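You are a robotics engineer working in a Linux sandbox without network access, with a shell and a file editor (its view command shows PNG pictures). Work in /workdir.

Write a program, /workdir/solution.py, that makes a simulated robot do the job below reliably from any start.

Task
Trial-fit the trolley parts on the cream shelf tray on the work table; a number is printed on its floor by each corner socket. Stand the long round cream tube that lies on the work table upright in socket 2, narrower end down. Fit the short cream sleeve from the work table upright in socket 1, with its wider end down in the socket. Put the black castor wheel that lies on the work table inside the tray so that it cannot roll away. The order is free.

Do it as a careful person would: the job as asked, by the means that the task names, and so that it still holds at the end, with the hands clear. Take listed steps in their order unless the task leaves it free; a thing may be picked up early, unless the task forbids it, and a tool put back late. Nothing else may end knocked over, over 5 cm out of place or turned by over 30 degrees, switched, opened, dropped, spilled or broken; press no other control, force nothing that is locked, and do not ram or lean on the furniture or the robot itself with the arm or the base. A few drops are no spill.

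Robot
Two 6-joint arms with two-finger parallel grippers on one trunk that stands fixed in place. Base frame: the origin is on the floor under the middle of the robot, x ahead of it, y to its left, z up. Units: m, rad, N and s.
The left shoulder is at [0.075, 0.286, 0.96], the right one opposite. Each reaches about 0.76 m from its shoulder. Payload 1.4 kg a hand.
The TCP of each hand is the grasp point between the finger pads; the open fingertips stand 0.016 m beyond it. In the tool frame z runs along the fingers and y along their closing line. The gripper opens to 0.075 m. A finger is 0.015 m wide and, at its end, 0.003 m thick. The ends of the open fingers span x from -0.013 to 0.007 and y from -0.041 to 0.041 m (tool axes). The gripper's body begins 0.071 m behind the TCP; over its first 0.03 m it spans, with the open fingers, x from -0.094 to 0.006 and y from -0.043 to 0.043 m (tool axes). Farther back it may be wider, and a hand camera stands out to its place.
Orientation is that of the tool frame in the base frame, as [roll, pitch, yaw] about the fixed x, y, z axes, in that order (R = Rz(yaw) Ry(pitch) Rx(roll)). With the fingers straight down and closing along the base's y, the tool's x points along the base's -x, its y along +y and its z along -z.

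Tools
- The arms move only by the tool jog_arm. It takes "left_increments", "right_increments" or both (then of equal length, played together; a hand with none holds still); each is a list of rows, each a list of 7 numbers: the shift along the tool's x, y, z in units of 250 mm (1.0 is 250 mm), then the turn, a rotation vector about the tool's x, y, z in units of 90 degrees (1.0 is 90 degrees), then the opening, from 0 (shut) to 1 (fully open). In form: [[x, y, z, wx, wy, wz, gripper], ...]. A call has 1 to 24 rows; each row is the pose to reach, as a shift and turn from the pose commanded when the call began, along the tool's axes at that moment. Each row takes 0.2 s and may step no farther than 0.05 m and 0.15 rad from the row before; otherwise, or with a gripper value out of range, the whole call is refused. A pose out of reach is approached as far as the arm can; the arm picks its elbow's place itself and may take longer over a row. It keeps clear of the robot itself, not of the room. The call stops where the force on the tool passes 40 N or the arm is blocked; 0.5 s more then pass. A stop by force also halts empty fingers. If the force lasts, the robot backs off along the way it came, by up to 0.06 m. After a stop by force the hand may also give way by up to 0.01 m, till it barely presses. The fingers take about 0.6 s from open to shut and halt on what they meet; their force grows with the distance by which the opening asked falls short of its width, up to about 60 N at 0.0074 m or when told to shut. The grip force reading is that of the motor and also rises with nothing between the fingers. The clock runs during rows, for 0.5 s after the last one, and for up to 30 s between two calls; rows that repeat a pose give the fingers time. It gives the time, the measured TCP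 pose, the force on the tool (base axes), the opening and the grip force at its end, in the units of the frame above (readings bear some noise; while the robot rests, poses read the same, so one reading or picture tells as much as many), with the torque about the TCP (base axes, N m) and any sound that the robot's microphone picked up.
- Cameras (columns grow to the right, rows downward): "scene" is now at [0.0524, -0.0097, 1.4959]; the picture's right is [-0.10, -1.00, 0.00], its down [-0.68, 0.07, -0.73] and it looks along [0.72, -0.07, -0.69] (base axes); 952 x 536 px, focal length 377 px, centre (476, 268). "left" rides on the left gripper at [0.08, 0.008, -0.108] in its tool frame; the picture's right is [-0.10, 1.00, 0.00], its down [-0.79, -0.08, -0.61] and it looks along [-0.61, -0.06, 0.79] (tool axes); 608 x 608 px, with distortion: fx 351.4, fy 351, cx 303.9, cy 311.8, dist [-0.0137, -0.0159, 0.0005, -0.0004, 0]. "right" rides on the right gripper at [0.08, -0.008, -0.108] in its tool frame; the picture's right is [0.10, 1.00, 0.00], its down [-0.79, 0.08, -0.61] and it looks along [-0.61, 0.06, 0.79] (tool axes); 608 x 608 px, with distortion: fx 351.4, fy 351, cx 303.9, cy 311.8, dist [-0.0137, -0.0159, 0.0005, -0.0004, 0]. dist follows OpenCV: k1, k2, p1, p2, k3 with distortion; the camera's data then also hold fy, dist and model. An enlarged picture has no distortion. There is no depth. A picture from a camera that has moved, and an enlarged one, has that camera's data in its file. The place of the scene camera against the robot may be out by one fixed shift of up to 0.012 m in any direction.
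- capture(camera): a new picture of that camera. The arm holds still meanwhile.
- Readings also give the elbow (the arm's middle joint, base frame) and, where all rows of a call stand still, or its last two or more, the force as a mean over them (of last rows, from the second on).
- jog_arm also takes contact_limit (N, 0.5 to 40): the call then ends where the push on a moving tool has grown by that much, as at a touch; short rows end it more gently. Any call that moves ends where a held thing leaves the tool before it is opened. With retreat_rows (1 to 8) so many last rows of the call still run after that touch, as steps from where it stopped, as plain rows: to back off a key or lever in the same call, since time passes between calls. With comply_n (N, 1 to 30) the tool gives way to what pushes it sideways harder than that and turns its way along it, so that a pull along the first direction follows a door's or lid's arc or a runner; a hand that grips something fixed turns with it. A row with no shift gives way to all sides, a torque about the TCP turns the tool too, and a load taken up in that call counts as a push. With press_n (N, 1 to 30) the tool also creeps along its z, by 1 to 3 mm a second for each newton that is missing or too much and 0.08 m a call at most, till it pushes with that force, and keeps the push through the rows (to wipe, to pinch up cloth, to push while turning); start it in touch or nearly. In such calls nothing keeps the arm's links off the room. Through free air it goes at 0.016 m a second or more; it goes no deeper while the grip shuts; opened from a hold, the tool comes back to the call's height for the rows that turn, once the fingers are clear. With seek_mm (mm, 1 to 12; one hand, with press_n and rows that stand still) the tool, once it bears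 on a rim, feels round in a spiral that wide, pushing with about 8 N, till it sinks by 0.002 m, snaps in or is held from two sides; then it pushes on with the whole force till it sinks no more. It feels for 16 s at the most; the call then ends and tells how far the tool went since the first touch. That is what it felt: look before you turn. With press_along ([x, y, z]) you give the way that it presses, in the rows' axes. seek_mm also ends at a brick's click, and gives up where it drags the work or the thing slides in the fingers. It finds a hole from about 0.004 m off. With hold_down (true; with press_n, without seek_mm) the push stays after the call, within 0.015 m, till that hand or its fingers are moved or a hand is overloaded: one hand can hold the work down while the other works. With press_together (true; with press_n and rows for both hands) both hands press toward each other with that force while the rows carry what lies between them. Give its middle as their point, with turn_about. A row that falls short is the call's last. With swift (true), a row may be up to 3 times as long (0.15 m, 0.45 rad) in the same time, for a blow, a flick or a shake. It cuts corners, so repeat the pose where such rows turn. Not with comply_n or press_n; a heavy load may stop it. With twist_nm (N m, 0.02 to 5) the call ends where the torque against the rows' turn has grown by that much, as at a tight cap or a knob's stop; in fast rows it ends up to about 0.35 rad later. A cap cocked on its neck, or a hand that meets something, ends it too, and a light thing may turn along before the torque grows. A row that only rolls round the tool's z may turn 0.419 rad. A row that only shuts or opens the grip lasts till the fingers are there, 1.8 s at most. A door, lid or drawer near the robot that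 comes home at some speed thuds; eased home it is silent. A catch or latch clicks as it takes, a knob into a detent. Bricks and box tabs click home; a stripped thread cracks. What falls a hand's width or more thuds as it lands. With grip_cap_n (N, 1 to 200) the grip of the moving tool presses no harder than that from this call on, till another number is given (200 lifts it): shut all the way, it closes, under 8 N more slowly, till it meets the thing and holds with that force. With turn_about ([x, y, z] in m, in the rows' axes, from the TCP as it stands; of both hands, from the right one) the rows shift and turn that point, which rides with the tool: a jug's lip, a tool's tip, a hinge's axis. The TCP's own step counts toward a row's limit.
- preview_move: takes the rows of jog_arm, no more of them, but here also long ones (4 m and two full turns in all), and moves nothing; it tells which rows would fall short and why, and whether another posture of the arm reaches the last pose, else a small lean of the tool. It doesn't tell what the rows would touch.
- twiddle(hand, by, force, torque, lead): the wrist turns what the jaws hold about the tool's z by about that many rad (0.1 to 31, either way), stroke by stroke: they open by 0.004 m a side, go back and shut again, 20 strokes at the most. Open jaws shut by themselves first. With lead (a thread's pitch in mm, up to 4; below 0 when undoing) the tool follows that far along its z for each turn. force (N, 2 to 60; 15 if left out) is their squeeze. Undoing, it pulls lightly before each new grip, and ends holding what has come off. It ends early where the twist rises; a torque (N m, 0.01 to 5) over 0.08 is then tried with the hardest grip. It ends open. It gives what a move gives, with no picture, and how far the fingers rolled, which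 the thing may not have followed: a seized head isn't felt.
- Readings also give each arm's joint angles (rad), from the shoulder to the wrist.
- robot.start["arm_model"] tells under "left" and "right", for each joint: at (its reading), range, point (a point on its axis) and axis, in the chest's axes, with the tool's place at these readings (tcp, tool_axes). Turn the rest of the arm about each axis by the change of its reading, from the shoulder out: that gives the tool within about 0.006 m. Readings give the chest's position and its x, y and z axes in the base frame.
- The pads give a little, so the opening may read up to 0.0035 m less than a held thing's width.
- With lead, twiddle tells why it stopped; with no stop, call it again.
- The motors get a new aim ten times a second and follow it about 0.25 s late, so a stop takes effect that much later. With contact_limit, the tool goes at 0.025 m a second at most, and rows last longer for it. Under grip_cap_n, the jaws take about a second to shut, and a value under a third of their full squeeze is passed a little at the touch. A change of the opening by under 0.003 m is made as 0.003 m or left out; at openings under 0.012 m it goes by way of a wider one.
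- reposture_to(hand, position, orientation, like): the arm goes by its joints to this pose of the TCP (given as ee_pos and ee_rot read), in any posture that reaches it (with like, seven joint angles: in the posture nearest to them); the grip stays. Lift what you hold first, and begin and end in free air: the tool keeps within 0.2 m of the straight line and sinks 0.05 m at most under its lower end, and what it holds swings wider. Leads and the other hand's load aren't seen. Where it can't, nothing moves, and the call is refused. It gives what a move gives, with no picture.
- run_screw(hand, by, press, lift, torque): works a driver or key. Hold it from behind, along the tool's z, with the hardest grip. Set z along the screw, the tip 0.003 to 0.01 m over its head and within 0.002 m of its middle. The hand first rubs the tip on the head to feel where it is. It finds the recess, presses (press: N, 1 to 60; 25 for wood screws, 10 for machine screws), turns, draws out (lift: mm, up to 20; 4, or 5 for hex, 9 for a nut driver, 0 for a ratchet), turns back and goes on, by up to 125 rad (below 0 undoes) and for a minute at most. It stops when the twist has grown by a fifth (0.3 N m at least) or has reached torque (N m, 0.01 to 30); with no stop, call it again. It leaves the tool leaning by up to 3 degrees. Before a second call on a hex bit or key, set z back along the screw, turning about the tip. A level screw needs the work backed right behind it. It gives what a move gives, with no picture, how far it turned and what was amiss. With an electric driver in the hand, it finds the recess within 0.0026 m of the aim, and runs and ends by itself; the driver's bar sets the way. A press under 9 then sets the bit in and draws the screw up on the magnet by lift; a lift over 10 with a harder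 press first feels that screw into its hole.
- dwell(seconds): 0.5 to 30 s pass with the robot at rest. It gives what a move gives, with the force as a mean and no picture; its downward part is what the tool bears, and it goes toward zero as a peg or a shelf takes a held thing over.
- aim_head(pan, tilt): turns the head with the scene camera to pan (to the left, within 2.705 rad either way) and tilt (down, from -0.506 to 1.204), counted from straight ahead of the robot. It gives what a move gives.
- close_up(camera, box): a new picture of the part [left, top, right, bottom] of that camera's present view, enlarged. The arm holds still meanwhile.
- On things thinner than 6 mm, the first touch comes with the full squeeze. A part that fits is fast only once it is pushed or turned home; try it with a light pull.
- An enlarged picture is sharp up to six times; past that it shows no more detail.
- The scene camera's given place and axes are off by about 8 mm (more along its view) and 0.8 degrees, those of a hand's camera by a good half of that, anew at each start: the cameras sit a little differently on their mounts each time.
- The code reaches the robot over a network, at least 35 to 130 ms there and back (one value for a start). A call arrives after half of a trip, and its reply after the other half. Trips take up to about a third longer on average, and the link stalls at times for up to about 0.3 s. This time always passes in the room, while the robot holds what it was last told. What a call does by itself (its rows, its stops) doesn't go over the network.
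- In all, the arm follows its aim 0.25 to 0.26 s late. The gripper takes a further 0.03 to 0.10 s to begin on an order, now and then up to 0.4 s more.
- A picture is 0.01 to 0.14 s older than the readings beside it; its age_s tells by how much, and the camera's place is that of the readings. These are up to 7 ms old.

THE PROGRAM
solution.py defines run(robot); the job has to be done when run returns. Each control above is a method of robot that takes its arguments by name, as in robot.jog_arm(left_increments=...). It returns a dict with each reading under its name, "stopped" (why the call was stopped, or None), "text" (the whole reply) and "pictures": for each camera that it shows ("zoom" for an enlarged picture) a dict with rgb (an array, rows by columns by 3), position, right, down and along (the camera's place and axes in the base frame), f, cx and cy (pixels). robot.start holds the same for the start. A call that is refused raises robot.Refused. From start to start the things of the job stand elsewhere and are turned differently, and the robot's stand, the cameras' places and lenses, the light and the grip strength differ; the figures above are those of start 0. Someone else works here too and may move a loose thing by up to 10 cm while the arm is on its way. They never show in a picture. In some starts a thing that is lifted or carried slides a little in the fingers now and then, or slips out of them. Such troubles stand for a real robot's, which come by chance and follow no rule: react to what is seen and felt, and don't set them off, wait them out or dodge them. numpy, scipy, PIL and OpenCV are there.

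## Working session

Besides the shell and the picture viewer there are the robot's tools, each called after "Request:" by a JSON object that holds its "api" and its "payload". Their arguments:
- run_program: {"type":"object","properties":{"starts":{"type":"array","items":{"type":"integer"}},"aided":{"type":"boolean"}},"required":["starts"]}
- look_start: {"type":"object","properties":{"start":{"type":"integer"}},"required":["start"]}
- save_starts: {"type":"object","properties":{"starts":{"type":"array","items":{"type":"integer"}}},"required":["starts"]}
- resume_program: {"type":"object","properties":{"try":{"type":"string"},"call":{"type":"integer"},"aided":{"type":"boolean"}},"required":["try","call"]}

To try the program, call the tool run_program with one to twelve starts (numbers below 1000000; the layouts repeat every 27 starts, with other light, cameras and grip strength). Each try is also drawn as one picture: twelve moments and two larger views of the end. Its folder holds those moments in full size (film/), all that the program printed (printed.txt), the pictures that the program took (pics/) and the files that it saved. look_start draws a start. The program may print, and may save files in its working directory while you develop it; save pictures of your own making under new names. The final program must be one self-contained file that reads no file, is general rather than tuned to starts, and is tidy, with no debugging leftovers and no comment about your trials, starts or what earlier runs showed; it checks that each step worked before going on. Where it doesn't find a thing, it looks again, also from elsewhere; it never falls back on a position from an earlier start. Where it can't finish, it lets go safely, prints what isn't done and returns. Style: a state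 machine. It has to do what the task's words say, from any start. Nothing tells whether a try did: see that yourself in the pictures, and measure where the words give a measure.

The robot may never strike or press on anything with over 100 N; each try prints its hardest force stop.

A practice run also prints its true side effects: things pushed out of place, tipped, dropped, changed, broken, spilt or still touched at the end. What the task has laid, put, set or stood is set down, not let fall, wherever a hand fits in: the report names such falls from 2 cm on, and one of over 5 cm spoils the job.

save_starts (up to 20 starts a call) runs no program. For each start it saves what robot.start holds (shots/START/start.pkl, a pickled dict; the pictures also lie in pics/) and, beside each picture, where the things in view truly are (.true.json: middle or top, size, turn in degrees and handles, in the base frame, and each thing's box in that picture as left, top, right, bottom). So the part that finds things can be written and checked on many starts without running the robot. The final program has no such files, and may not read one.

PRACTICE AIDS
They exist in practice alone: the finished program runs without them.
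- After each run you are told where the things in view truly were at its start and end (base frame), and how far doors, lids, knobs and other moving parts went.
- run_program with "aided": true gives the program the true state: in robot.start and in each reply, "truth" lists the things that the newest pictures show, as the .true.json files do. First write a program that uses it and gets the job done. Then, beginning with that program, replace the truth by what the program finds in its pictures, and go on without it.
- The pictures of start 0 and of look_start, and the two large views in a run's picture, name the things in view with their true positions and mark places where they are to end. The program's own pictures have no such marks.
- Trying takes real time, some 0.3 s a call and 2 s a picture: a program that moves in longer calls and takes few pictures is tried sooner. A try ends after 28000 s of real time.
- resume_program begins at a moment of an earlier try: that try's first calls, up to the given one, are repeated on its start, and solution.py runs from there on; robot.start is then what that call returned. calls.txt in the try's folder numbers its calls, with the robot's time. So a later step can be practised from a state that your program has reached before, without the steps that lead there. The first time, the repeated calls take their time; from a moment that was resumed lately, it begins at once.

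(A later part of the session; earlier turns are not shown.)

View /workdir/runs/034_start1012/film.png

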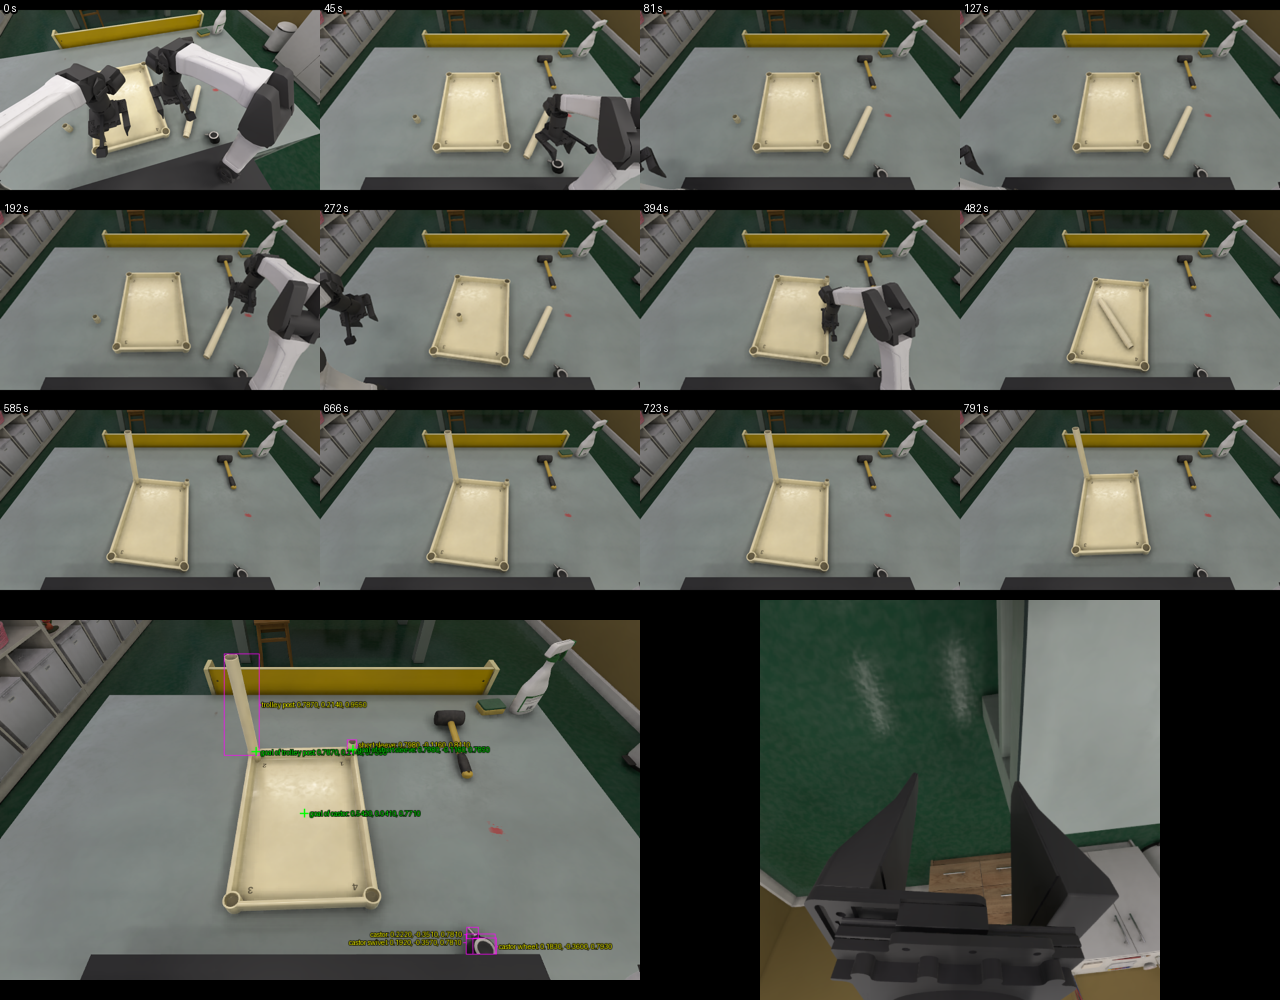

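View /workdir/runs/034_start1015/film.png

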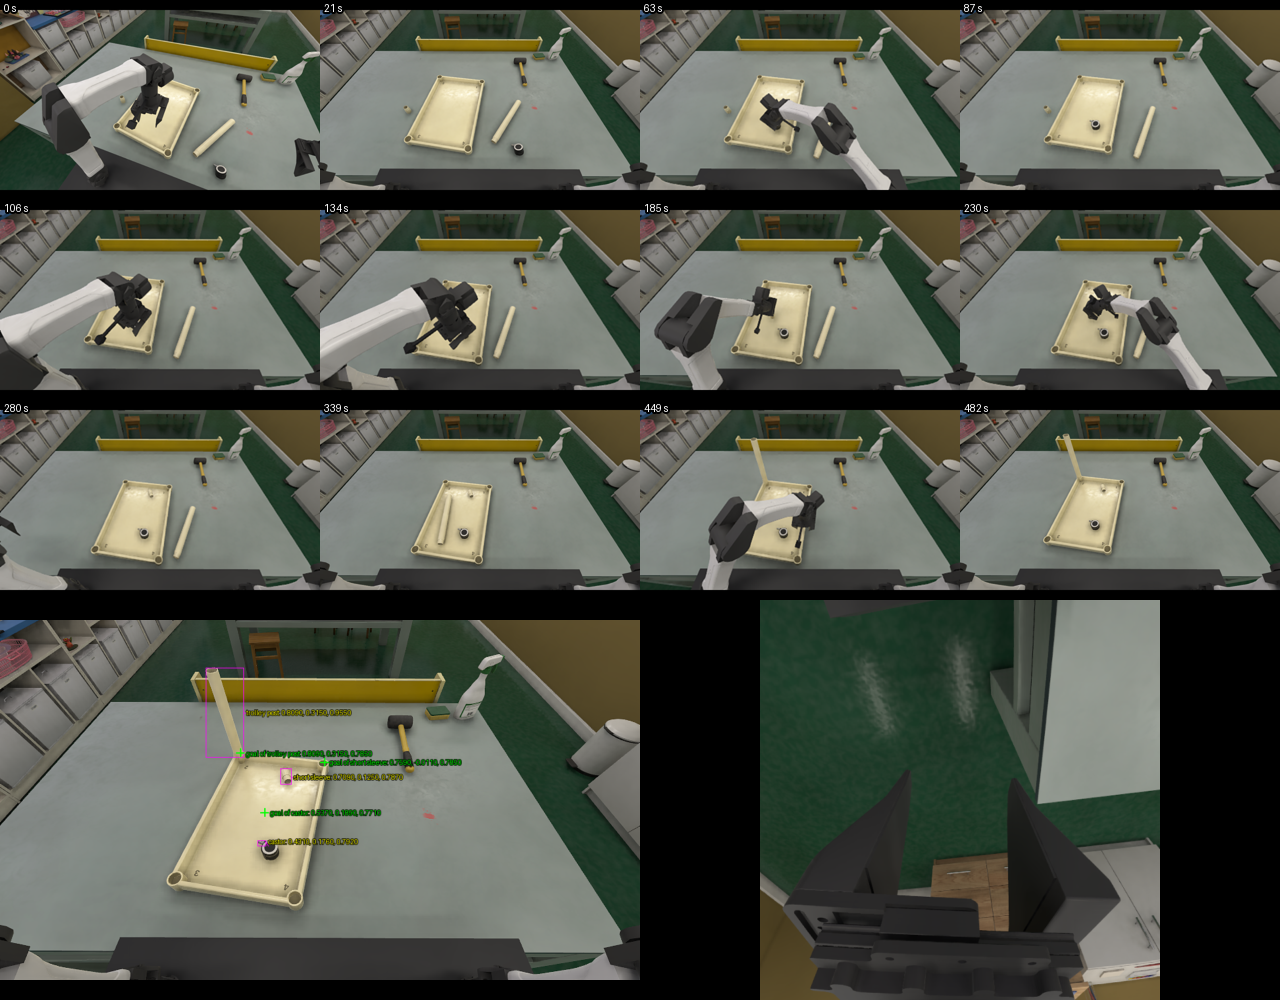

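```bash
cd /workdir/dev/src; wc -l *; cat 00_head.py 10_shapes.py
```

```text
   66 00_head.py
  222 10_shapes.py
  257 20_vision.py
  320 30_survey.py
  145 40_kinematics.py
  266 50_plan.py
  261 60_arm.py
  392 70_job.py
 1929 total
"""Trial-fit the trolley parts on the shelf tray.

The head camera surveys the table before every step. The step is planned from that survey, and the
camera on the working hand guides each grasp and each fit. All things are found by fitting the
outlines of their shapes to edges in the pictures.
"""
import contextlib
import functools
import itertools
from dataclasses import dataclass, field, replace
from enum import Enum, auto

import cv2
import numpy as np
from scipy.optimize import least_squares
from scipy.spatial.transform import Rotation

TABLE = 0.76
FLOOR = TABLE + 0.011
RIM = TABLE + 0.045
SOCKET_DEPTH = 0.02
SNUG_DEPTH = 0.016  # a tube slides in this far; the rest takes a firm push
UP = np.array([0.0, 0.0, 1.0])
FLAT = np.array([1.0, 1.0, 0.0])


def norm(v):
    return np.linalg.norm(v, axis=-1)


def unit(v):
    return v / np.maximum(norm(v), 1e-12)[..., None]


def turn_by(vector):
    vector = np.asarray(vector, float)
    return Rotation.from_rotvec(vector.reshape(-1, 3)).as_matrix().reshape(*vector.shape, 3)


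def turn_about(axis, angle):
    """Rotation about the x (0), y (1) or z (2) axis; `angle` may be an array."""
    return turn_by(np.multiply.outer(angle, np.eye(3)[axis]))


def turn_vector(rotation):
    return Rotation.from_matrix(rotation).as_rotvec()


def angle_between(a, b):
    return np.arctan2(norm(np.cross(a, b)), a @ b)


def turn_onto(a, b):
    """The smallest rotation that takes direction a to direction b."""
    return turn_by(unit(np.cross(a, b) + np.cross(a, [6e-10, 8e-10, 0.0])) * angle_between(a, b))


def leaning(heading, lean):
    """A frame whose z leans from the vertical toward `heading`, with its x pointing downhill."""
    return turn_about(2, heading) @ turn_about(1, lean)


def circle(count):
    return np.arange(count) * 2 * np.pi / count


# ---------------------------------------------------------------- shapes of the things

def slab_distance(a, b):
    """Signed distance to a region bounded in two ways, from the signed distances to each bound."""
    return np.hypot(np.maximum(a, 0), np.maximum(b, 0)) + np.minimum(np.maximum(a, b), 0)


def ring_edges(radius, height, polarity, count=36):
    """Points, tangents and polarity on a circle; polarity 1 means darker inside, seen from above."""
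    angle = circle(count)
    c, s, zero = np.cos(angle), np.sin(angle), np.zeros(count)
    return np.stack([radius * c, radius * s, zero + height], 1), np.stack([-s, c, zero], 1), zero + polarity


def line_edges(start, end, polarity=0):
    way = np.subtract(end, start)
    count = int(np.clip(norm(way) / 0.0015, 6, 110))
    along = (np.arange(count)[:, None] + 0.5) / count
    return start + along * way, np.tile(unit(way), (count, 1)), np.full(count, polarity)


def side_edges(radius, low, high, eye):
    """The two outlines of a cylinder about z."""
    spread = np.arccos(min(radius / max(np.hypot(eye[0], eye[1]), 1e-6), 1.0))
    sides = [np.arctan2(eye[1], eye[0]) + s * spread for s in (-1, 1)]
    feet = [np.array([radius * np.cos(a), radius * np.sin(a), 0.0]) for a in sides]
    return [line_edges(foot + (low + 0.0012) * UP, foot + (high - 0.0012) * UP) for foot in feet]


def gather(pieces):
    groups = np.concatenate([np.full(len(piece[0]), i) for i, piece in enumerate(pieces)])
    return (*(np.concatenate(column) for column in zip(*pieces)), groups)


class Shape:
    bulge = 0.0  # how far pieces that the shape leaves out may stand out of it
    faint = 0.04  # the least contrast of its edges
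    play = 0.0  # how far its edges may be from where the shape has them

    def distance(self, p):
        """Signed distance from its surface; a shape that is only an outline hides nothing."""
        return np.ones(p.shape[:-1])


class Round(Shape):
    """A stack of cylinders (radius, from, to) about z, with circles (radius, height, polarity) that show as edges."""

    def __init__(self, name, barrels, rings=()):
        self.name, self.barrels, self.rings = name, barrels, rings
        self.length = barrels[-1][2]
        self.radius = max(barrel[0] for barrel in barrels)
        low, high = barrels[0][1] + self.radius, self.length - self.radius
        self.spine = np.linspace(low, max(low, high), 2 + int(self.length / 0.025))[:, None] * UP
        self.skin = np.vstack([ring_edges(radius, height, 0, 16)[0] for radius, low, high in barrels
                               for height in np.linspace(low, high, 2 + int((high - low) / 0.008))])

    def distance(self, p):
        r = np.hypot(p[..., 0], p[..., 1])
        return np.min([slab_distance(r - radius, np.abs(p[..., 2] - (low + high) / 2) - (high - low) / 2)
                       for radius, low, high in self.barrels], 0)

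    def edges(self, eye):
        pieces = []
        for radius, height, polarity in self.rings:
            edge_on = polarity and abs(eye[2] - height) < 0.25 * norm(eye[:2])
            pieces.append(ring_edges(radius, height, polarity * np.sign(eye[2] - height), 0 if edge_on else 36))
        for barrel in self.barrels:
            pieces += side_edges(*barrel, eye)
        return gather(pieces)


class Wheel(Round):
    """A black twin wheel about its middle, with a white ring on each face. Its hood and stem are left out."""
    bulge, faint, play = 0.02, 0.15, 0.001

    def edges(self, eye):
        near = np.sign(eye[2])
        pieces = [ring_edges(self.radius, -near * 0.016, near), *side_edges(self.radius, -0.018, 0.018, eye)]
        if abs(eye[2]) > self.length + 0.15 * norm(eye[:2]):
            pieces += [ring_edges(0.0222, near * 0.0213, -near), ring_edges(0.0155, near * 0.0213, near)]
        else:
            pieces += [ring_edges(self.radius, near * self.length, 0)]
        return gather(pieces)


POST = Round("long tube", ((0.0156, 0, 0.02), (0.0175, 0.02, 0.34)),
             ((0.0156, 0, 0), (0.0138, 0, 1), (0.0175, 0.02, 0), (0.0175, 0.34, 0)))
SLEEVE = Round("short sleeve", ((0.0156, 0.0005, 0.0335), (0.0129, 0.0335, 0.0535)),
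               ((0.0156, 0.0005, 0), (0.0156, 0.0335, 0), (0.0129, 0.0535, 0), (0.0117, 0.0535, 1)))
CASTOR = Wheel("castor wheel", ((0.0252, -0.021, 0.021),))
POST_FOOT = (1, 2)  # the groups of edges at the long tube's bore and where it narrows
SOCKET_NUMBER = {SLEEVE: 1, POST: 2}


class Tray(Shape):
    """The tray about the middle of its rim, or about one socket, whose edges alone are then used."""
    CORNERS = np.array([[-0.165, -0.25, 0], [0.165, -0.25, 0], [0.165, 0.25, 0], [-0.165, 0.25, 0]])
    WALLS = np.linspace(CORNERS, np.roll(CORNERS, 1, 0), 10, endpoint=False).reshape(-1, 3)
    BORE, MOUTH, CHAMFER, BOSS, WALL = 0.0162, 0.0171, 0.0012, 0.021, 0.0083

    def __init__(self, corner=None):
        self.corners = range(4) if corner is None else [corner]
        self.about = np.zeros(3) if corner is None else self.CORNERS[corner]

    def outline(self, p):
        """Level distance from the line through the four sockets, negative inside."""
        beyond = np.abs(p + self.about) - self.CORNERS[2]
        return slab_distance(beyond[..., 0], beyond[..., 1])

    def distance(self, p):
        r = norm((np.abs(p + self.about) - self.CORNERS[2])[..., :2])
        z, outline = p[..., 2], self.outline(p)
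        wall = np.hypot(outline - self.WALL, np.maximum(z + self.WALL + 0.001, 0)) - self.WALL
        boss = slab_distance(r - self.BOSS + 0.001, z + 0.001) - 0.001
        solid = np.minimum(np.minimum(wall, boss), slab_distance(outline, z - FLOOR + RIM))
        bore = np.maximum(r - self.BORE - np.maximum(z + self.CHAMFER, 0), -SOCKET_DEPTH - z)
        return np.maximum(solid, -bore)

    def edges(self, eye):
        pieces = []
        for place in self.CORNERS[self.corners] - self.about:
            own = [ring_edges(self.MOUTH, 0, 1, 48), ring_edges(self.BORE, -self.CHAMFER, 1, 48),
                   ring_edges(0.0207, -0.0004, 0), *side_edges(self.BOSS, -0.03, -0.001, eye - place)]
            pieces += [(points + place, *rest) for points, *rest in own]
        return gather(pieces)


class Wall(Shape):
    """A stretch of the tray's wall along z, by its outer edge, with the darker table on the side of y."""

    def edges(self, eye):
        stops = np.linspace((0, Tray.WALL, -0.07), (0, Tray.WALL, 0.07), 5)
        return gather([line_edges(a, b, -1) for a, b in zip(stops, stops[1:])])


class Fingers(Shape):
    """The two fingers in the tool frame, `gap` apart."""
    OUTLINE = np.array([[-46.2, 0.7, -40.0], [-18.7, 0.7, 2.0], [-5.0, 0.7, 16.9], [6.0, 0.7, 15.6],
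                        [6.0, 3.1, 15.0], [6.0, 8.0, -12.0], [6.0, 23.0, -48.0]]) / 1000

    def __init__(self, gap):
        self.outlines = [(self.OUTLINE + [0, gap / 2, 0]) * [1, side, 1] for side in (-1, 1)]

    def edges(self, eye):
        return gather([line_edges(a, b, polarity) for outline, polarity in zip(self.outlines, (1, -1))
                       for a, b in zip(outline, outline[1:])])


@dataclass
class Body:
    """A shape at a place; `support` tells for each group of its edges how well the pictures showed it."""
    shape: object
    origin: np.ndarray
    rotation: np.ndarray
    support: dict = field(default_factory=dict)

    @property
    def axis(self):
        return self.rotation[:, 2]

    @property
    def quality(self):
        """The mean support; one edge alone counts half, since it could be that of anything."""
        return sum(self.support.values()) / max(len(self.support), 2)

    @property
    def lean(self):
        return angle_between(self.axis, UP)

    @property
    def heading(self):
        return np.arctan2(self.axis[1], self.axis[0])

    def local(self, points):
        return (points - self.origin) @ self.rotation

    def world(self, points):
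        return points @ self.rotation.T + self.origin

    def distance(self, points):
        return self.shape.distance(self.local(points))

    def moved(self, shift, turn=np.eye(3), about=None):
        about = self.origin if about is None else about
        return Body(self.shape, about + turn @ (self.origin - about) + shift, turn @ self.rotation, self.support)

    def inside(self, frame):
        """This body as seen from the frame of another."""
        return Body(self.shape, frame.local(self.origin), frame.rotation.T @ self.rotation, self.support)

    def carried_by(self, frame):
        """The reverse of `inside`."""
        return Body(self.shape, frame.world(self.origin), frame.rotation @ self.rotation, self.support)

    def turn_to(self, other):
        return turn_vector(other.rotation @ self.rotation.T)

    def toward(self, other, share):
        return self.moved(share * (other.origin - self.origin), turn_by(share * self.turn_to(other)))


def pose(origin, rotation):
    return Body(None, np.array(origin, float), rotation)


def socket_of(tray, corner):
    return Body(Tray(corner), tray.world(Tray.CORNERS[corner]), tray.rotation)


def seated(shape, socket, depth=SOCKET_DEPTH):
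    return Body(shape, socket.origin - depth * UP, np.eye(3))


def ground_under(tray, points):
    return np.where(tray.shape.outline(tray.local(points)) < 0, FLOOR, TABLE)


def rest_height(shape, lean):
    """Height of a part's origin over the ground that it rests on, with its axis leaning by `lean`."""
    return max(radius * np.sin(lean) - height * np.cos(lean) for radius, *ends in shape.barrels for height in ends)
```

```bash
cd /workdir/dev/src; cat 20_vision.py
```

```text
# ---------------------------------------------------------------- pictures and edge fitting

RAY_STEPS = np.geomspace(0.0006, 0.1, 22)
WINDOWS = (0.003, 0.002, 0.0012, 0.0008, 0.0005)  # how far edges are sought in each round of a fit
FINE_WINDOWS = (0.001, 0.0006, 0.0004, 0.0003, 0.0002)
SEEN, SURE = 0.52, 0.68  # qualities from which a fit counts, and from which no better one is sought


class View:
    """One picture with the camera's geometry."""

    def __init__(self, picture):
        self.rgb = np.asarray(picture["rgb"])[..., :3].astype(np.float32)
        u, _, vt = np.linalg.svd(np.array([picture[k] for k in ("right", "down", "along")], float))
        self.axes = u @ vt
        self.eye = np.array(picture["position"], float)
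        self.focal = np.array([picture["f"], picture.get("fy", picture["f"])], float)
        self.centre = np.array([picture["cx"], picture["cy"]], float) - 0.5
        self.dist = np.array(picture.get("dist", np.zeros(5)), float)
        self.size = np.array(self.rgb.shape[1::-1])
        self.cache = {}

    def shift_frame(self, old, new):
        """Move the camera as it goes along with a frame from one place to another."""
        self.eye = new.world(old.local(self.eye))
        self.axes = self.axes @ old.rotation @ new.rotation.T
        return self

    @property
    def camera(self):
        return pose(self.eye, self.axes.T)

    def project(self, points):
        local = (np.asarray(points) - self.eye) @ self.axes.T
        flat = local[..., :2] / np.maximum(local[..., 2:], 1e-3)
        x, y = flat[..., 0], flat[..., 1]
        r2 = np.minimum(x * x + y * y, 2.0)
        k1, k2, p1, p2, k3 = self.dist
        gain = 1 + r2 * (k1 + r2 * (k2 + r2 * k3))
        bent = np.stack([x * gain + 2 * p1 * x * y + p2 * (r2 + 2 * x * x),
                         y * gain + 2 * p2 * x * y + p1 * (r2 + 2 * y * y)], -1)
        return bent * self.focal + self.centre

    def ray(self, pixel):
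        """Direction through a pixel, scaled to unit depth."""
        flat = (np.asarray(pixel, float) - self.centre) / self.focal
        r2 = np.sum(flat * flat, -1, keepdims=True)
        flat = flat / (1 + r2 * (self.dist[0] + r2 * self.dist[1]))
        return flat @ self.axes[:2] + self.axes[2]

    def on_level(self, pixel, height):
        ray = self.ray(pixel)
        return self.eye + ray * ((height - self.eye[2]) / np.minimum(ray[..., 2:], -1e-3))

    def depth(self, point):
        return (point - self.eye) @ self.axes[2]

    def pixels_per_metre(self, point):
        return self.focal[0] / max(self.depth(point), 0.03)

    def shows(self, points):
        pixels = self.project(points)
        return np.all((pixels >= 3) & (pixels < self.size - 3), -1) & (self.depth(points) > 0.02)

    def tones(self, blur):
        """Brightness and two colour differences, smoothed."""
        key = ("tones", round(blur, 1))
        if key not in self.cache:
            mix = np.array([[0.33, 0.5, 0.17], [0.8, 0.0, -0.8], [0.6, -0.6, 0.0]], np.float32)
            self.cache[key] = cv2.GaussianBlur(self.rgb @ mix.T, (0, 0), key[1])
        return self.cache[key]

    def edge_maps(self, step):
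        """For 16 directions, how clearly an edge runs across them, on a grid of `step` pixels."""
        key = ("edges", step)
        if key not in self.cache:
            tones = self.tones(0.6 * step + 0.3)[::step, ::step]
            level = tones[..., :1] + 25
            gx = cv2.Sobel(tones, cv2.CV_32F, 1, 0, scale=0.125) / level
            gy = cv2.Sobel(tones, cv2.CV_32F, 0, 1, scale=0.125) / level
            whole = np.sqrt((gx * gx + gy * gy).sum(-1)) + 0.015
            plain, rising = [], []
            for angle in np.arange(16) * np.pi / 8:
                across = gx * np.float32(np.cos(angle)) + gy * np.float32(np.sin(angle))
                size = np.sqrt((across * across).sum(-1))
                ahead, behind = (cv2.warpAffine(size, np.array([[1, 0, s * np.cos(angle)], [0, 1, s * np.sin(angle)]]),
                                                size.shape[::-1], borderMode=cv2.BORDER_REPLICATE) for s in (-2.5, 2.5))
                clear = np.maximum(size - 0.8 * np.minimum(ahead, behind), 0) / whole * (size / whole)
                plain.append(clear)
                rising.append(clear * (across[..., 0] > 0))
            self.cache[key] = plain, rising
        return self.cache[key]


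class HandView(View):
    """A picture from a hand's camera in the tool frame; the gripper hides what lies behind it."""
    BODY = np.array(list(itertools.product((-0.094, 0.007), (-0.075, 0.075), (-0.06, -0.09))))

    def __init__(self, picture, camera, gap):
        super().__init__(picture)
        self.eye, self.axes, self.gap = camera.origin, camera.rotation.T, gap
        fingers = [np.vstack([outline, outline[[0, -1]] - 0.025 * UP]) for outline in Fingers(gap).outlines]
        self.behind_fingers, self.behind_body = self.cover(fingers), self.cover([self.BODY])

    def cover(self, solids):
        mask = np.zeros(self.rgb.shape[:2], np.uint8)
        for corners in solids:
            hull = cv2.convexHull(self.project(corners).astype(np.int32))
            cv2.fillConvexPoly(mask, hull, 1)
            cv2.polylines(mask, [hull], True, 1, int(0.003 * self.pixels_per_metre(np.zeros(3))))
        return mask > 0

    def shows(self, points):
        u, v = np.clip(self.project(points), 0, self.size - 1).astype(int).T
        aside = np.abs(points[:, 1]) > self.gap / 2 - 0.003
        return super().shows(points) & ~self.behind_body[v, u] & ~(self.behind_fingers[v, u] & aside)


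def sample(image, pixels):
    pixels = pixels.astype(np.float32)
    return cv2.remap(image, pixels[..., 0], pixels[..., 1], cv2.INTER_LINEAR, borderMode=cv2.BORDER_REPLICATE)


def visible_edges(view, body, blockers=()):
    """Edge points of a body that the camera can see: place, pixel, normal, polarity and group."""
    eye = body.local(view.eye)
    points, tangents, polarity, group = body.shape.edges(eye)
    points, tangents = body.world(points), tangents @ body.rotation.T
    pixels = view.project(points)
    along = view.project(points + 1e-4 * tangents) - pixels
    length = np.linalg.norm(along, axis=1)
    keep = view.shows(points) & (length > 0.15e-4 * view.pixels_per_metre(body.origin))
    rays = points[:, None] + unit(view.eye - points)[:, None] * RAY_STEPS[:, None]
    keep &= body.distance(rays).min(1) > -2e-4
    for other in blockers:
        keep &= other.distance(rays).min(1) > 1e-3
    normals = np.stack([-along[:, 1], along[:, 0]], 1) / np.maximum(length, 1e-9)[:, None]
    return points[keep], pixels[keep], normals[keep], polarity[keep], group[keep]


def match(view, guesses, reach, blockers=(), grain=0.0015, level=False):
    """Slide the outline of each guess over the picture by up to `reach` metres; best first.

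    A guess keeps its distance from the camera, or with `level` its height.
    """
    outlines = [(guess, *visible_edges(view, guess, blockers)) for guess in guesses]
    outlines = [outline for outline in outlines if len(outline[1]) >= 12]
    if not outlines:
        return []
    scale = view.pixels_per_metre(outlines[0][1].mean(0))
    step = int(np.clip(round(scale * grain), 1, 4))
    n = int(np.ceil(reach * scale / step))
    maps = [[cv2.copyMakeBorder(m, n, n + 1, n, n + 1, cv2.BORDER_CONSTANT, value=0.15) for m in kind]
            for kind in view.edge_maps(step)]
    offsets = np.arange(-n, n + 1) / n
    pull = 0.04 * (offsets[:, None] ** 2 + offsets ** 2).astype(np.float32)
    found = []
    for guess, points, pixels, normals, polarity, group in outlines:
        turn = np.arctan2(normals[:, 1], normals[:, 0]) + np.pi * (polarity < 0)
        bins = np.round(turn * 8 / np.pi).astype(int) % 16
        weights = 1 / np.sqrt(np.bincount(group)[group] + 4.0)
        total = np.zeros_like(pull)
        for (u, v), b, signed, w in zip(np.round(pixels / step).astype(int), bins, polarity != 0, weights):
            cv2.scaleAdd(maps[int(signed)][b][v:v + 2 * n + 1, u:u + 2 * n + 1], w, total, total)
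        total = total / weights.sum() - pull
        v, u = np.unravel_index(total.argmax(), total.shape)
        middle = points.mean(0)
        pixel = view.project(middle) + step * np.array([u - n, v - n])
        there = view.on_level(pixel, middle[2]) if level else view.eye + view.ray(pixel) * view.depth(middle)
        found.append((float(total[v, u]), guess.moved(there - middle)))
    return [body for _, body in sorted(found, key=lambda item: -item[0])]


def find_edges(view, pixels, normals, polarity, window):
    """Offset along each normal to the likeliest edge within `window` pixels, and its contrast."""
    blur = float(np.clip(window / 5, 0.7, 3.0))
    offsets = np.linspace(-1.3 * window - 1, 1.3 * window + 1, 41)
    spacing = offsets[1] - offsets[0]
    line = pixels[:, None] + normals[:, None] * offsets[:, None]
    tangent = normals[:, None, ::-1] * [1, -1]
    profile = sum(sample(view.tones(blur), line + t * tangent) for t in (-2.4, -1.2, 0, 1.2, 2.4)) / 5
    slope = np.gradient(profile, spacing, axis=1)
    size = np.linalg.norm(slope, axis=2)
    size = np.where(polarity[:, None] * slope[..., 0] < 0, 0.2 * size, size)
    peak = (size[:, 1:-1] >= size[:, :-2]) & (size[:, 1:-1] > size[:, 2:])
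    rating = peak * size[:, 1:-1] * np.exp(-(offsets[1:-1] / window) ** 2)
    rows, best = np.arange(len(pixels)), rating.argmax(1) + 1
    before, at, after = (size[rows, best + d] for d in (-1, 0, 1))
    vertex = 0.5 * (before - after) / np.minimum(before - 2 * at + after, -1e-6)
    offset = offsets[best] + spacing * np.clip(vertex, -1, 1)
    contrast = (rating.max(1) > 0) * (at - 0.7 * np.quantile(size, 0.25, axis=1))
    return offset, contrast * 2.5 * np.hypot(blur, 0.7) / (profile[rows, best, 0] + 25)


def fit(views, body, shift_sd, turn_sd, blockers=(), windows=WINDOWS):
    """Move a body until its edges lie on those in the pictures. Sets its `support` per edge group."""
    prior = 1 / np.concatenate([np.broadcast_to(shift_sd, 3), np.broadcast_to(turn_sd, 3)]) ** 2
    body, travelled = replace(body, support={}), np.zeros(6)
    for window in windows:
        rows = []
        for view in views:
            points, pixels, normals, polarity, group = visible_edges(view, body, blockers)
            if len(points) == 0:
                continue
            wide = max(max(window, 2 * body.shape.play) * view.pixels_per_metre(points.mean(0)), 1.5)
            offset, contrast = find_edges(view, pixels, normals, polarity, wide)
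            nudged = view.project(points[:, None] + 1e-5 * np.eye(3))
            slide = np.sum((nudged - pixels[:, None]) * normals[:, None], -1) / 1e-5
            jacobian = np.hstack([slide, np.cross(points - body.origin, slide)])
            rows.append((jacobian / wide, offset / wide, contrast, group))
        if not rows:
            break
        jacobian, offset, contrast, group = (np.concatenate(column) for column in zip(*rows))
        trust = contrast ** 2 / (contrast ** 2 + 1.5 * body.shape.faint ** 2)
        change = np.zeros(6)
        for width in (1.0, 0.6, 0.35, 0.25):
            miss = offset - jacobian @ change
            weight = trust / (1 + (miss / width) ** 2) / 0.7 ** 2
            change = np.linalg.solve(jacobian.T @ (jacobian * weight[:, None]) + np.diag(prior),
                                     jacobian.T @ (weight * offset) - prior * travelled)
        travelled += change
        body = body.moved(change[:3], turn_by(change[3:]))
        hit = np.clip(contrast / body.shape.faint, 0, 1) ** 2 * np.exp(-((offset - jacobian @ change) / 0.5) ** 2)
        hit *= min(len(hit) / 60, 1)
        body.support = {int(g): float(hit[group == g].mean()) for g in np.unique(group) if (group == g).sum() >= 4}
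    return body


def sharpened(views, body, blockers):
    """A found body fitted more finely to an enlarged picture."""
    return replace(fit(views, body, 0.003, 0.03, blockers, FINE_WINDOWS), support=body.support)


def shows_foot(tube):
    return max(tube.support.get(group, 0) for group in POST_FOOT) > 0.4


def with_foot_fitted(view, tube, blockers):
    """The long tube's plain sides fit anywhere along it, so it is slid until its narrow end, if in view, fits too."""
    slid = [fit([view], tube.moved(by * tube.axis), 0.01, 0.06, blockers) for by in np.arange(-11, 12) * 0.004]
    return max([tube, *filter(shows_foot, slid)], key=lambda body: (body.quality - 0.4) * len(body.support))


def best_of(bodies, least=0.0):
    return max((body for body in bodies if body and body.quality > least), key=lambda body: body.quality, default=None)


def locate(views, guesses, reach, shift_sd, turn_sd, blockers=(), tries=4, grain=0.0015, level=False):
    """Match the guesses in the first picture and fit them to all: the likeliest `tries`, then on until one is sure."""
    best = None
    for count, body in enumerate(match(views[0], guesses, reach, blockers, grain, level), 1):
        best = best_of([best, fit(views, body, shift_sd, turn_sd, blockers)])
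        if count >= tries and best and best.quality > SURE:
            break
    return best
```

```bash
cd /workdir/dev/src; cat 30_survey.py
```

```text
# ---------------------------------------------------------------- the survey with the head camera

CELL = 0.004
GRID = np.dstack([*np.meshgrid(np.arange(0.0, 1.3, CELL), np.arange(-1.0, 1.0, CELL))])
DIGIT_PLACE = np.array([0.131, 0.216, FLOOR - RIM])
DIGIT_STROKES = {  # in millimetres
    1: [(-4.5, 4.3), (0, 7.5), (0, -7.3), (-5, -7.3), (5.3, -7.3)],
    2: [(-4.3, 4), (-3, 6.8), (0, 7.5), (3.2, 6.6), (4.2, 4), (3, 1), (-4.5, -6), (-4.5, -7.3), (5, -7.3)],
    3: [(-4.3, 4.6), (-2.5, 7), (1, 7.4), (4, 5.5), (3.5, 2), (-0.5, 0.3), (3.8, -1.3), (4.5, -4.7), (2, -7.3),
        (-2, -7.3), (-4.7, -4.5)],
    4: [(3, -8), (3, 7.5), (1.5, 7.5), (-5.5, -3.5), (6, -3.5)],
}
REST_LEANS = {SLEEVE: (0, np.pi / 2, np.pi), CASTOR: (0, 0.25, 0.5, 0.8, 1.15, np.pi / 2)}
AHEAD = (np.abs(GRID[..., 0] - 0.55) < 0.3) & (np.abs(GRID[..., 1]) < 0.7)
NEARBY = np.hypot(GRID[..., 0], np.abs(GRID[..., 1]) - 0.3) < 1.0


def at_height(flat, height):
    return np.concatenate([flat, np.full((*flat.shape[:-1], 1), height)], -1)


def grown(mask, by):
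    """A mask on the grid widened by `by` metres, or narrowed if that is negative."""
    size = 2 * round(abs(by) / CELL) + 1
    kernel = cv2.getStructuringElement(cv2.MORPH_ELLIPSE, (size, size))
    return (cv2.dilate if by > 0 else cv2.erode)(mask.astype(np.uint8), kernel) > 0


def oblongs(evidence, length, width, count, least):
    """Middles and headings of the oblongs that the evidence on the grid fills best, with little around them."""
    half = np.ceil((np.hypot(length, width) / 2 + 0.03) / CELL)
    x, y = np.meshgrid(*[np.arange(-half, half + 1) * CELL] * 2)
    headings = circle(int(600 * abs(length - width)) + 2) / 2
    scores = []
    for heading in headings:
        c, s = np.cos(heading), np.sin(heading)
        beyond = np.maximum(np.abs(x * c + y * s) - length / 2, np.abs(y * c - x * s) - width / 2)
        inner, around = beyond < 0, (beyond > 0.012) & (beyond < 0.028)
        kernel = inner / inner.sum() - around / around.sum()
        scores.append(cv2.filter2D(evidence.astype(np.float32), -1, kernel, borderType=cv2.BORDER_REPLICATE))
    best, which = np.max(scores, 0) * NEARBY, np.argmax(scores, 0)
    found = []
    while len(found) < count and best.max() > least:
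        cell = np.unravel_index(best.argmax(), best.shape)
        found.append((GRID[cell], headings[which[cell]]))
        best[norm(GRID - GRID[cell]) < 0.05] = 0
    return found


def digit_scores(view, tray, corner):
    """How like each digit the print by a socket is, whichever way up it stands."""
    span = np.arange(-36, 37) * 0.0005
    middle = DIGIT_PLACE * np.append(np.sign(Tray.CORNERS[corner, :2]), 1)
    points = tray.world(at_height(np.dstack(np.meshgrid(span, -span)), 0) + middle)
    ink = -sample(view.tones(1.0)[..., 0], view.project(points))
    scores = {}
    for digit, stroke in DIGIT_STROKES.items():
        drawn = np.zeros((45, 45), np.float32)
        cv2.polylines(drawn, [np.round(np.multiply(stroke, (2, -2)) + 22).astype(np.int32)], False, 1.0, 5)
        drawn = cv2.GaussianBlur(drawn, (0, 0), 1.0)
        scores[digit] = max(cv2.matchTemplate(ink, np.rot90(drawn, k).copy(), cv2.TM_CCOEFF_NORMED).max()
                            for k in range(4))
    return scores


class TopView:
    """A wide picture laid out on the grid, sorted by colour against that of the cells in `table`."""

    def __init__(self, view, table=AHEAD):
        points = at_height(GRID, TABLE + 0.02)
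        colours, shown = sample(cv2.GaussianBlur(view.rgb, (0, 0), 0.6), view.project(points)), view.shows(points)
        usual = np.median(colours[shown & table if (shown & table).any() else shown], 0)
        logs = np.log((colours + 6) / (usual + 6))
        light, warmth, green = logs.mean(2), logs[..., 0] - logs[..., 2], logs[..., 1] - logs[..., 0]
        yellowish = (warmth > 0.09) & (warmth < 0.6) & (green > -0.25) & (light > -0.6)
        overexposed = np.median(colours, 2) > max(240, (np.median(usual) + 255) / 2)
        self.cream = shown & (yellowish | overexposed | (light > 0.3))
        self.dark = grown(grown(shown & (light < -0.6), 0.008), -0.008)
        self.bare = shown & ~overexposed & (np.abs(warmth) < 0.09) & (np.abs(green) < 0.09) & (np.abs(light) < 0.5)


@dataclass
class Scene:
    """What one survey found: the tray, the corner of each number, the parts, and the bare table on the grid."""
    tray: Body
    corners: dict
    parts: dict
    bare: np.ndarray

    def socket(self, number):
        return socket_of(self.tray, self.corners[number])

    def others(self, shape):
        return [self.tray] + [body for key, body in self.parts.items() if key is not shape]

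    def rides(self, body):
        return self.tray.shape.outline(self.tray.local(body.origin)) < 0.01

    def with_tray_at(self, tray):
        parts = {shape: body.inside(self.tray).carried_by(tray) if self.rides(body) else body
                 for shape, body in self.parts.items()}
        return replace(self, tray=tray, parts=parts)


class Surveyor:
    """Finds the tray, its numbers and the parts. The level tray also shows how the head camera's mount is off."""

    def __init__(self, robot):
        self.robot = robot
        self.camera = self.wide = self.tray = self.corners = None
        self.mounts = {}  # where each camera truly is, seen from where it is said to be
        self.zooms = {}

    def view(self, picture):
        view, mount = View(picture), self.mounts.get(self.camera)
        return view.shift_frame(view.camera, mount.carried_by(view.camera)) if mount else view

    def capture(self, camera):
        picture = self.robot.capture(camera=camera)["pictures"][camera]
        self.camera, self.zooms = camera, {}
        self.wide = self.view(picture)
        return picture

    def zoom(self, point, wider=1.0):
        half = wider * np.array([80, 45] if self.camera == "scene" else [100, 100])
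        middle = np.clip(self.wide.project(point), half, self.wide.size - half - 1).astype(int)
        box = tuple(int(v) for v in (*(middle - half), *(middle + half)))
        box = next((taken for taken in self.zooms if np.abs(np.subtract(taken, box)).max() <= 12), box)
        if box not in self.zooms:
            self.zooms[box] = self.robot.close_up(camera=self.camera, box=list(box))["pictures"]["zoom"]
        return self.view(self.zooms[box])

    def survey(self, pan, tilt, last):
        """Look at the table with the head; `last` is the scene as it was last known. None if the tray isn't seen."""
        self.robot.aim_head(pan=pan, tilt=tilt)
        picture = self.capture("scene")
        if not self.find_tray():
            return None
        self.wide = self.view(picture)
        top, tray_area = TopView(self.wide), self.tray_area()
        expected = last.with_tray_at(self.tray).parts if last else {}
        parts = self.find_parts({}, top.dark, top.cream & ~tray_area, expected, SEEN)
        bare = top.bare | tray_area
        for body in parts.values():
            bare |= self.area_of(body, 0.02)
        return Scene(self.tray, self.corners, parts, grown(grown(bare, 0.008), -0.008))

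    def search(self, arm, scene):
        """The parts of a scene, with those added that a hand's camera finds from where it is."""
        picture = self.capture(arm.name)
        self.mounts[arm.name] = arm.camera.carried_by(arm.tool).inside(View(picture).camera)
        self.wide = self.view(picture)
        tray_area = self.tray_area()
        top = TopView(self.wide, scene.bare & ~tray_area)
        near = grown(scene.bare, 0.06) & (norm(GRID - self.wide.eye[:2]) < 0.65)
        return self.find_parts(scene.parts, top.dark & near, top.cream & near & ~tray_area, {}, SURE)

    def find_parts(self, known, dark, cream, expected, least):
        parts = dict(known)
        for shape, evidence in ((CASTOR, dark), (POST, cream), (SLEEVE, cream)):
            if shape is SLEEVE and POST in parts:
                evidence = evidence & ~self.area_of(parts[POST], 0.006)
            blockers = [self.tray, *parts.values()]
            body = parts.get(shape) or self.find_part(shape, evidence, expected.get(shape), blockers, least)
            if body:
                parts[shape] = body
        return parts

    def find_tray(self):
        found = oblongs(TopView(self.wide).cream, 0.58, 0.4, 1, 0.15)
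        if not found:
            return False
        (middle, heading), = found
        guess = Body(Tray(), np.append(middle, RIM), turn_about(2, heading - np.pi / 2))
        if self.tray and guess.rotation[:, 0] @ self.tray.rotation[:, 0] < 0:
            guess = guess.moved(0, turn_about(2, np.pi))
        first = "scene" not in self.mounts
        slack = 1.0 if first else 0.05
        spread = np.array([0.03, 0.03, 0.015 * slack, 0.02 * slack, 0.02 * slack, 0.1])
        views = [self.zoom(place - 0.015 * UP) for place in guess.world(Tray.CORNERS)]
        sockets = [locate([view], [socket_of(guess, i)], 0.055, 0.003 + 0.007 * first, 0.005, level=True)
                   for i, view in enumerate(views)]
        log("   sockets", [s and round(s.quality, 2) for s in sockets], lvl=2)  #DBG
        seen = {i: socket for i, socket in enumerate(sockets) if socket and socket.quality > 0.3}
        tray = None
        for count in (4, 3) if first else (4, 3, 2):
            for corners in itertools.combinations(seen, count):
                if not tray or tray.quality < 0.6:
                    rough = self.tray_on(guess, {i: seen[i] for i in corners}, spread)
                    tray = best_of([tray, fit(views, rough, spread[:3], spread[3:])], 0.4)
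        if not tray:
            return False
        if not self.corners and not self.read_numbers(views, tray):
            return False
        level = tray.moved(0, turn_onto(tray.axis, UP), self.wide.eye if first else None)
        self.tray = level.moved((RIM - level.origin[2]) * UP)
        if first:
            given = self.wide.camera
            self.mounts["scene"] = given.inside(tray).carried_by(self.tray).inside(given)
        return True

    def tray_on(self, guess, sockets, spread):
        """The tray moved so that its sockets lie in the directions in which they were seen."""
        bearings = unit(np.array([socket.origin for socket in sockets.values()]) - self.wide.eye)

        def misses(x):
            places = guess.moved(x[:3], turn_by(x[3:])).world(Tray.CORNERS[list(sockets)])
            return np.append((unit(places - self.wide.eye) - bearings) / 0.0005, x / spread)

        x = least_squares(misses, np.zeros(6), x_scale=spread).x
        return guess.moved(x[:3], turn_by(x[3:]))

    def read_numbers(self, views, tray):
        scores = [digit_scores(view, tray, corner) for corner, view in enumerate(views)]
        orders = sorted((sum(own[digit] for own, digit in zip(scores, order)), order)
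                        for order in itertools.permutations(DIGIT_STROKES))
        if orders[-1][0] > max(2.4, orders[-2][0] + 0.1):
            self.corners = {digit: corner for corner, digit in enumerate(orders[-1][1])}
        return bool(self.corners)

    def seen_at(self, height):
        """The points at a height that the camera sees in each cell of the grid."""
        rays = at_height(GRID, TABLE + 0.02) - self.wide.eye
        return self.wide.eye + rays * (height - self.wide.eye[2]) / rays[..., 2:]

    def tray_area(self):
        outlines = [Tray().outline(self.tray.local(self.seen_at(height))) for height in (TABLE, RIM)]
        return np.minimum(*outlines) < 0.026

    def area_of(self, body, margin):
        rays = unit(self.seen_at(TABLE) - self.wide.eye)
        gaps = [norm(np.cross(rays, ball - self.wide.eye)) for ball in body.world(body.shape.spine)]
        return np.min(gaps, 0) < body.shape.radius + margin

    def find_part(self, shape, evidence, expected, blockers, least):
        best = self.find_seated(shape, blockers) if shape in SOCKET_NUMBER else None
        if best and expected and norm(best.origin - expected.origin) < 0.015:
            return best
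        for bodies in self.sightings(shape, evidence, expected, blockers):
            best = best_of([best, *filter(self.rests, bodies)])
            log("   cand", shape.name, [(round(b.quality, 2), self.rests(b)) for b in sorted(bodies, key=lambda b: -b.quality)[:2]], lvl=2)  #DBG
            if best and best.quality > (0.55 if expected and norm(best.origin - expected.origin) < 0.01 else SURE):
                break
        return best_of([best], least)

    def find_seated(self, shape, blockers):
        """A tube in its socket, unless the empty socket fits better. The sleeve leaves much of that in view."""
        socket = socket_of(self.tray, self.corners[SOCKET_NUMBER[shape]])
        views = [self.zoom(socket.origin)]
        empty = fit(views, socket, 0.001, 0.005, blockers[1:], WINDOWS[2:])
        guesses = [seated(shape, socket, depth) for depth in (SOCKET_DEPTH, 0.015, 0.01)]
        return best_of((fit(views, guess, 0.002, 0.02, blockers, WINDOWS[1:]) for guess in guesses),
                       max(empty.quality - 0.22 * (shape is SLEEVE), 0.3))

    def rests(self, body):
        """Whether a body touches the table or the tray without sinking into them."""
        skin = body.world(body.shape.skin)
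        clearance = min(self.tray.distance(skin).min(), skin[:, 2].min() - TABLE)
        return abs(clearance - 0.002) < (0.008 if self.camera == "scene" else 0.03)

    def sightings(self, shape, evidence, expected, blockers):
        """Fits where the part was last known, and wherever the wide picture hints at it."""
        if expected:
            yield self.examine([expected], blockers)
        size = (0.34, 0.036) if shape is POST else (0.045, 0.045)
        for middle, heading in itertools.chain(oblongs(evidence, *size, 5, 0.2), self.scan_tray(shape, blockers[1:])):
            spot = np.append(middle, TABLE + 0.02)
            if shape is POST:
                yield [body for turn in (0, np.pi) for body in self.examine(self.lying(spot, heading + turn), blockers)]
            else:
                yield self.examine(self.resting(shape, spot), blockers)

    def scan_tray(self, shape, parts):
        """Middles and headings at which a tube's outline fits best in the tray, where its colour doesn't show it."""
        if shape is CASTOR:
            return
        view, guesses, taken = self.zoom(self.tray.origin, 2.6), [], []
        for x, y in itertools.product(np.linspace(-0.15, 0.15, 6), np.linspace(-0.24, 0.24, 9)):
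            spot = self.tray.world(np.array([x, y, FLOOR + 0.025 - RIM]))
            guesses += self.resting(shape, spot) if shape is SLEEVE else [
                Body(POST, spot - POST.length / 2 * frame[:, 2], frame) for frame in leaning(circle(80) / 2, np.pi / 2)]
        for body in match(view, guesses, 0.035, grain=0.0025, level=True):
            spine = body.world(shape.spine)
            on_wall = np.abs(Tray().outline(self.tray.local(spine)) - Tray.WALL) < 0.015
            is_new = all(other.distance(spine).mean() > 0.012 + other.shape.bulge for other in parts + taken)
            if on_wall.mean() < 0.5 and is_new:
                taken.append(body)
                yield self.wide.on_level(self.wide.project(spine.mean(0)), TABLE + 0.02)[:2], body.heading
            if len(taken) == 5:
                return

    def resting(self, shape, spot):
        """Guesses at a small part, in all the ways it can rest."""
        ground = ground_under(self.tray, spot)
        guesses = [Body(shape, spot * FLAT + (ground + rest_height(shape, lean)) * UP, leaning(heading, lean))
                   for lean in REST_LEANS[shape] for heading in circle(1 + int(24 * np.sin(lean)))]
        return [body.moved((spot - body.world(shape.spine).mean(0)) * FLAT) for body in guesses]

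    def lying(self, spot, heading):
        """Guesses at the long tube, lying flat, propped up at one end, or across the tray's rim."""
        guesses = []
        for slope, rise in ((0, 0), (-0.1, 0.017), (0.1, 0.017), (-0.2, 0.034), (0.2, 0.034), (0, 0.043)):
            middle = self.wide.on_level(self.wide.project(spot), spot[2] + rise)
            frames = leaning(heading + np.array([0, -0.03, 0.03]), np.pi / 2 - slope)
            guesses += [Body(POST, middle - POST.length / 2 * frame[:, 2], frame) for frame in frames]
        return guesses

    def examine(self, guesses, blockers):
        """Fit the likeliest guesses in an enlarged picture; for the long tube, in one of each end."""
        spine = guesses[0].world(guesses[0].shape.spine)
        if guesses[0].shape is not POST:
            view = self.zoom(spine.mean(0))
            matches = match(view, guesses, 0.035, blockers, level=True)[:8] + guesses[:1]
            return [fit([view], body, (0.01, 0.01, 0.003), 0.1, blockers) for body in matches]
        views = [self.zoom(end) for end in spine[[0, -1]]]
        matches = match(views[0], guesses, 0.05, blockers, level=True)[:4] + guesses[:1]
        return [fit(views, fit(views[:1], body, 0.01, 0.05, blockers), 0.01, 0.05, blockers, (0.008, 0.005, *WINDOWS))
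                for body in matches]
```

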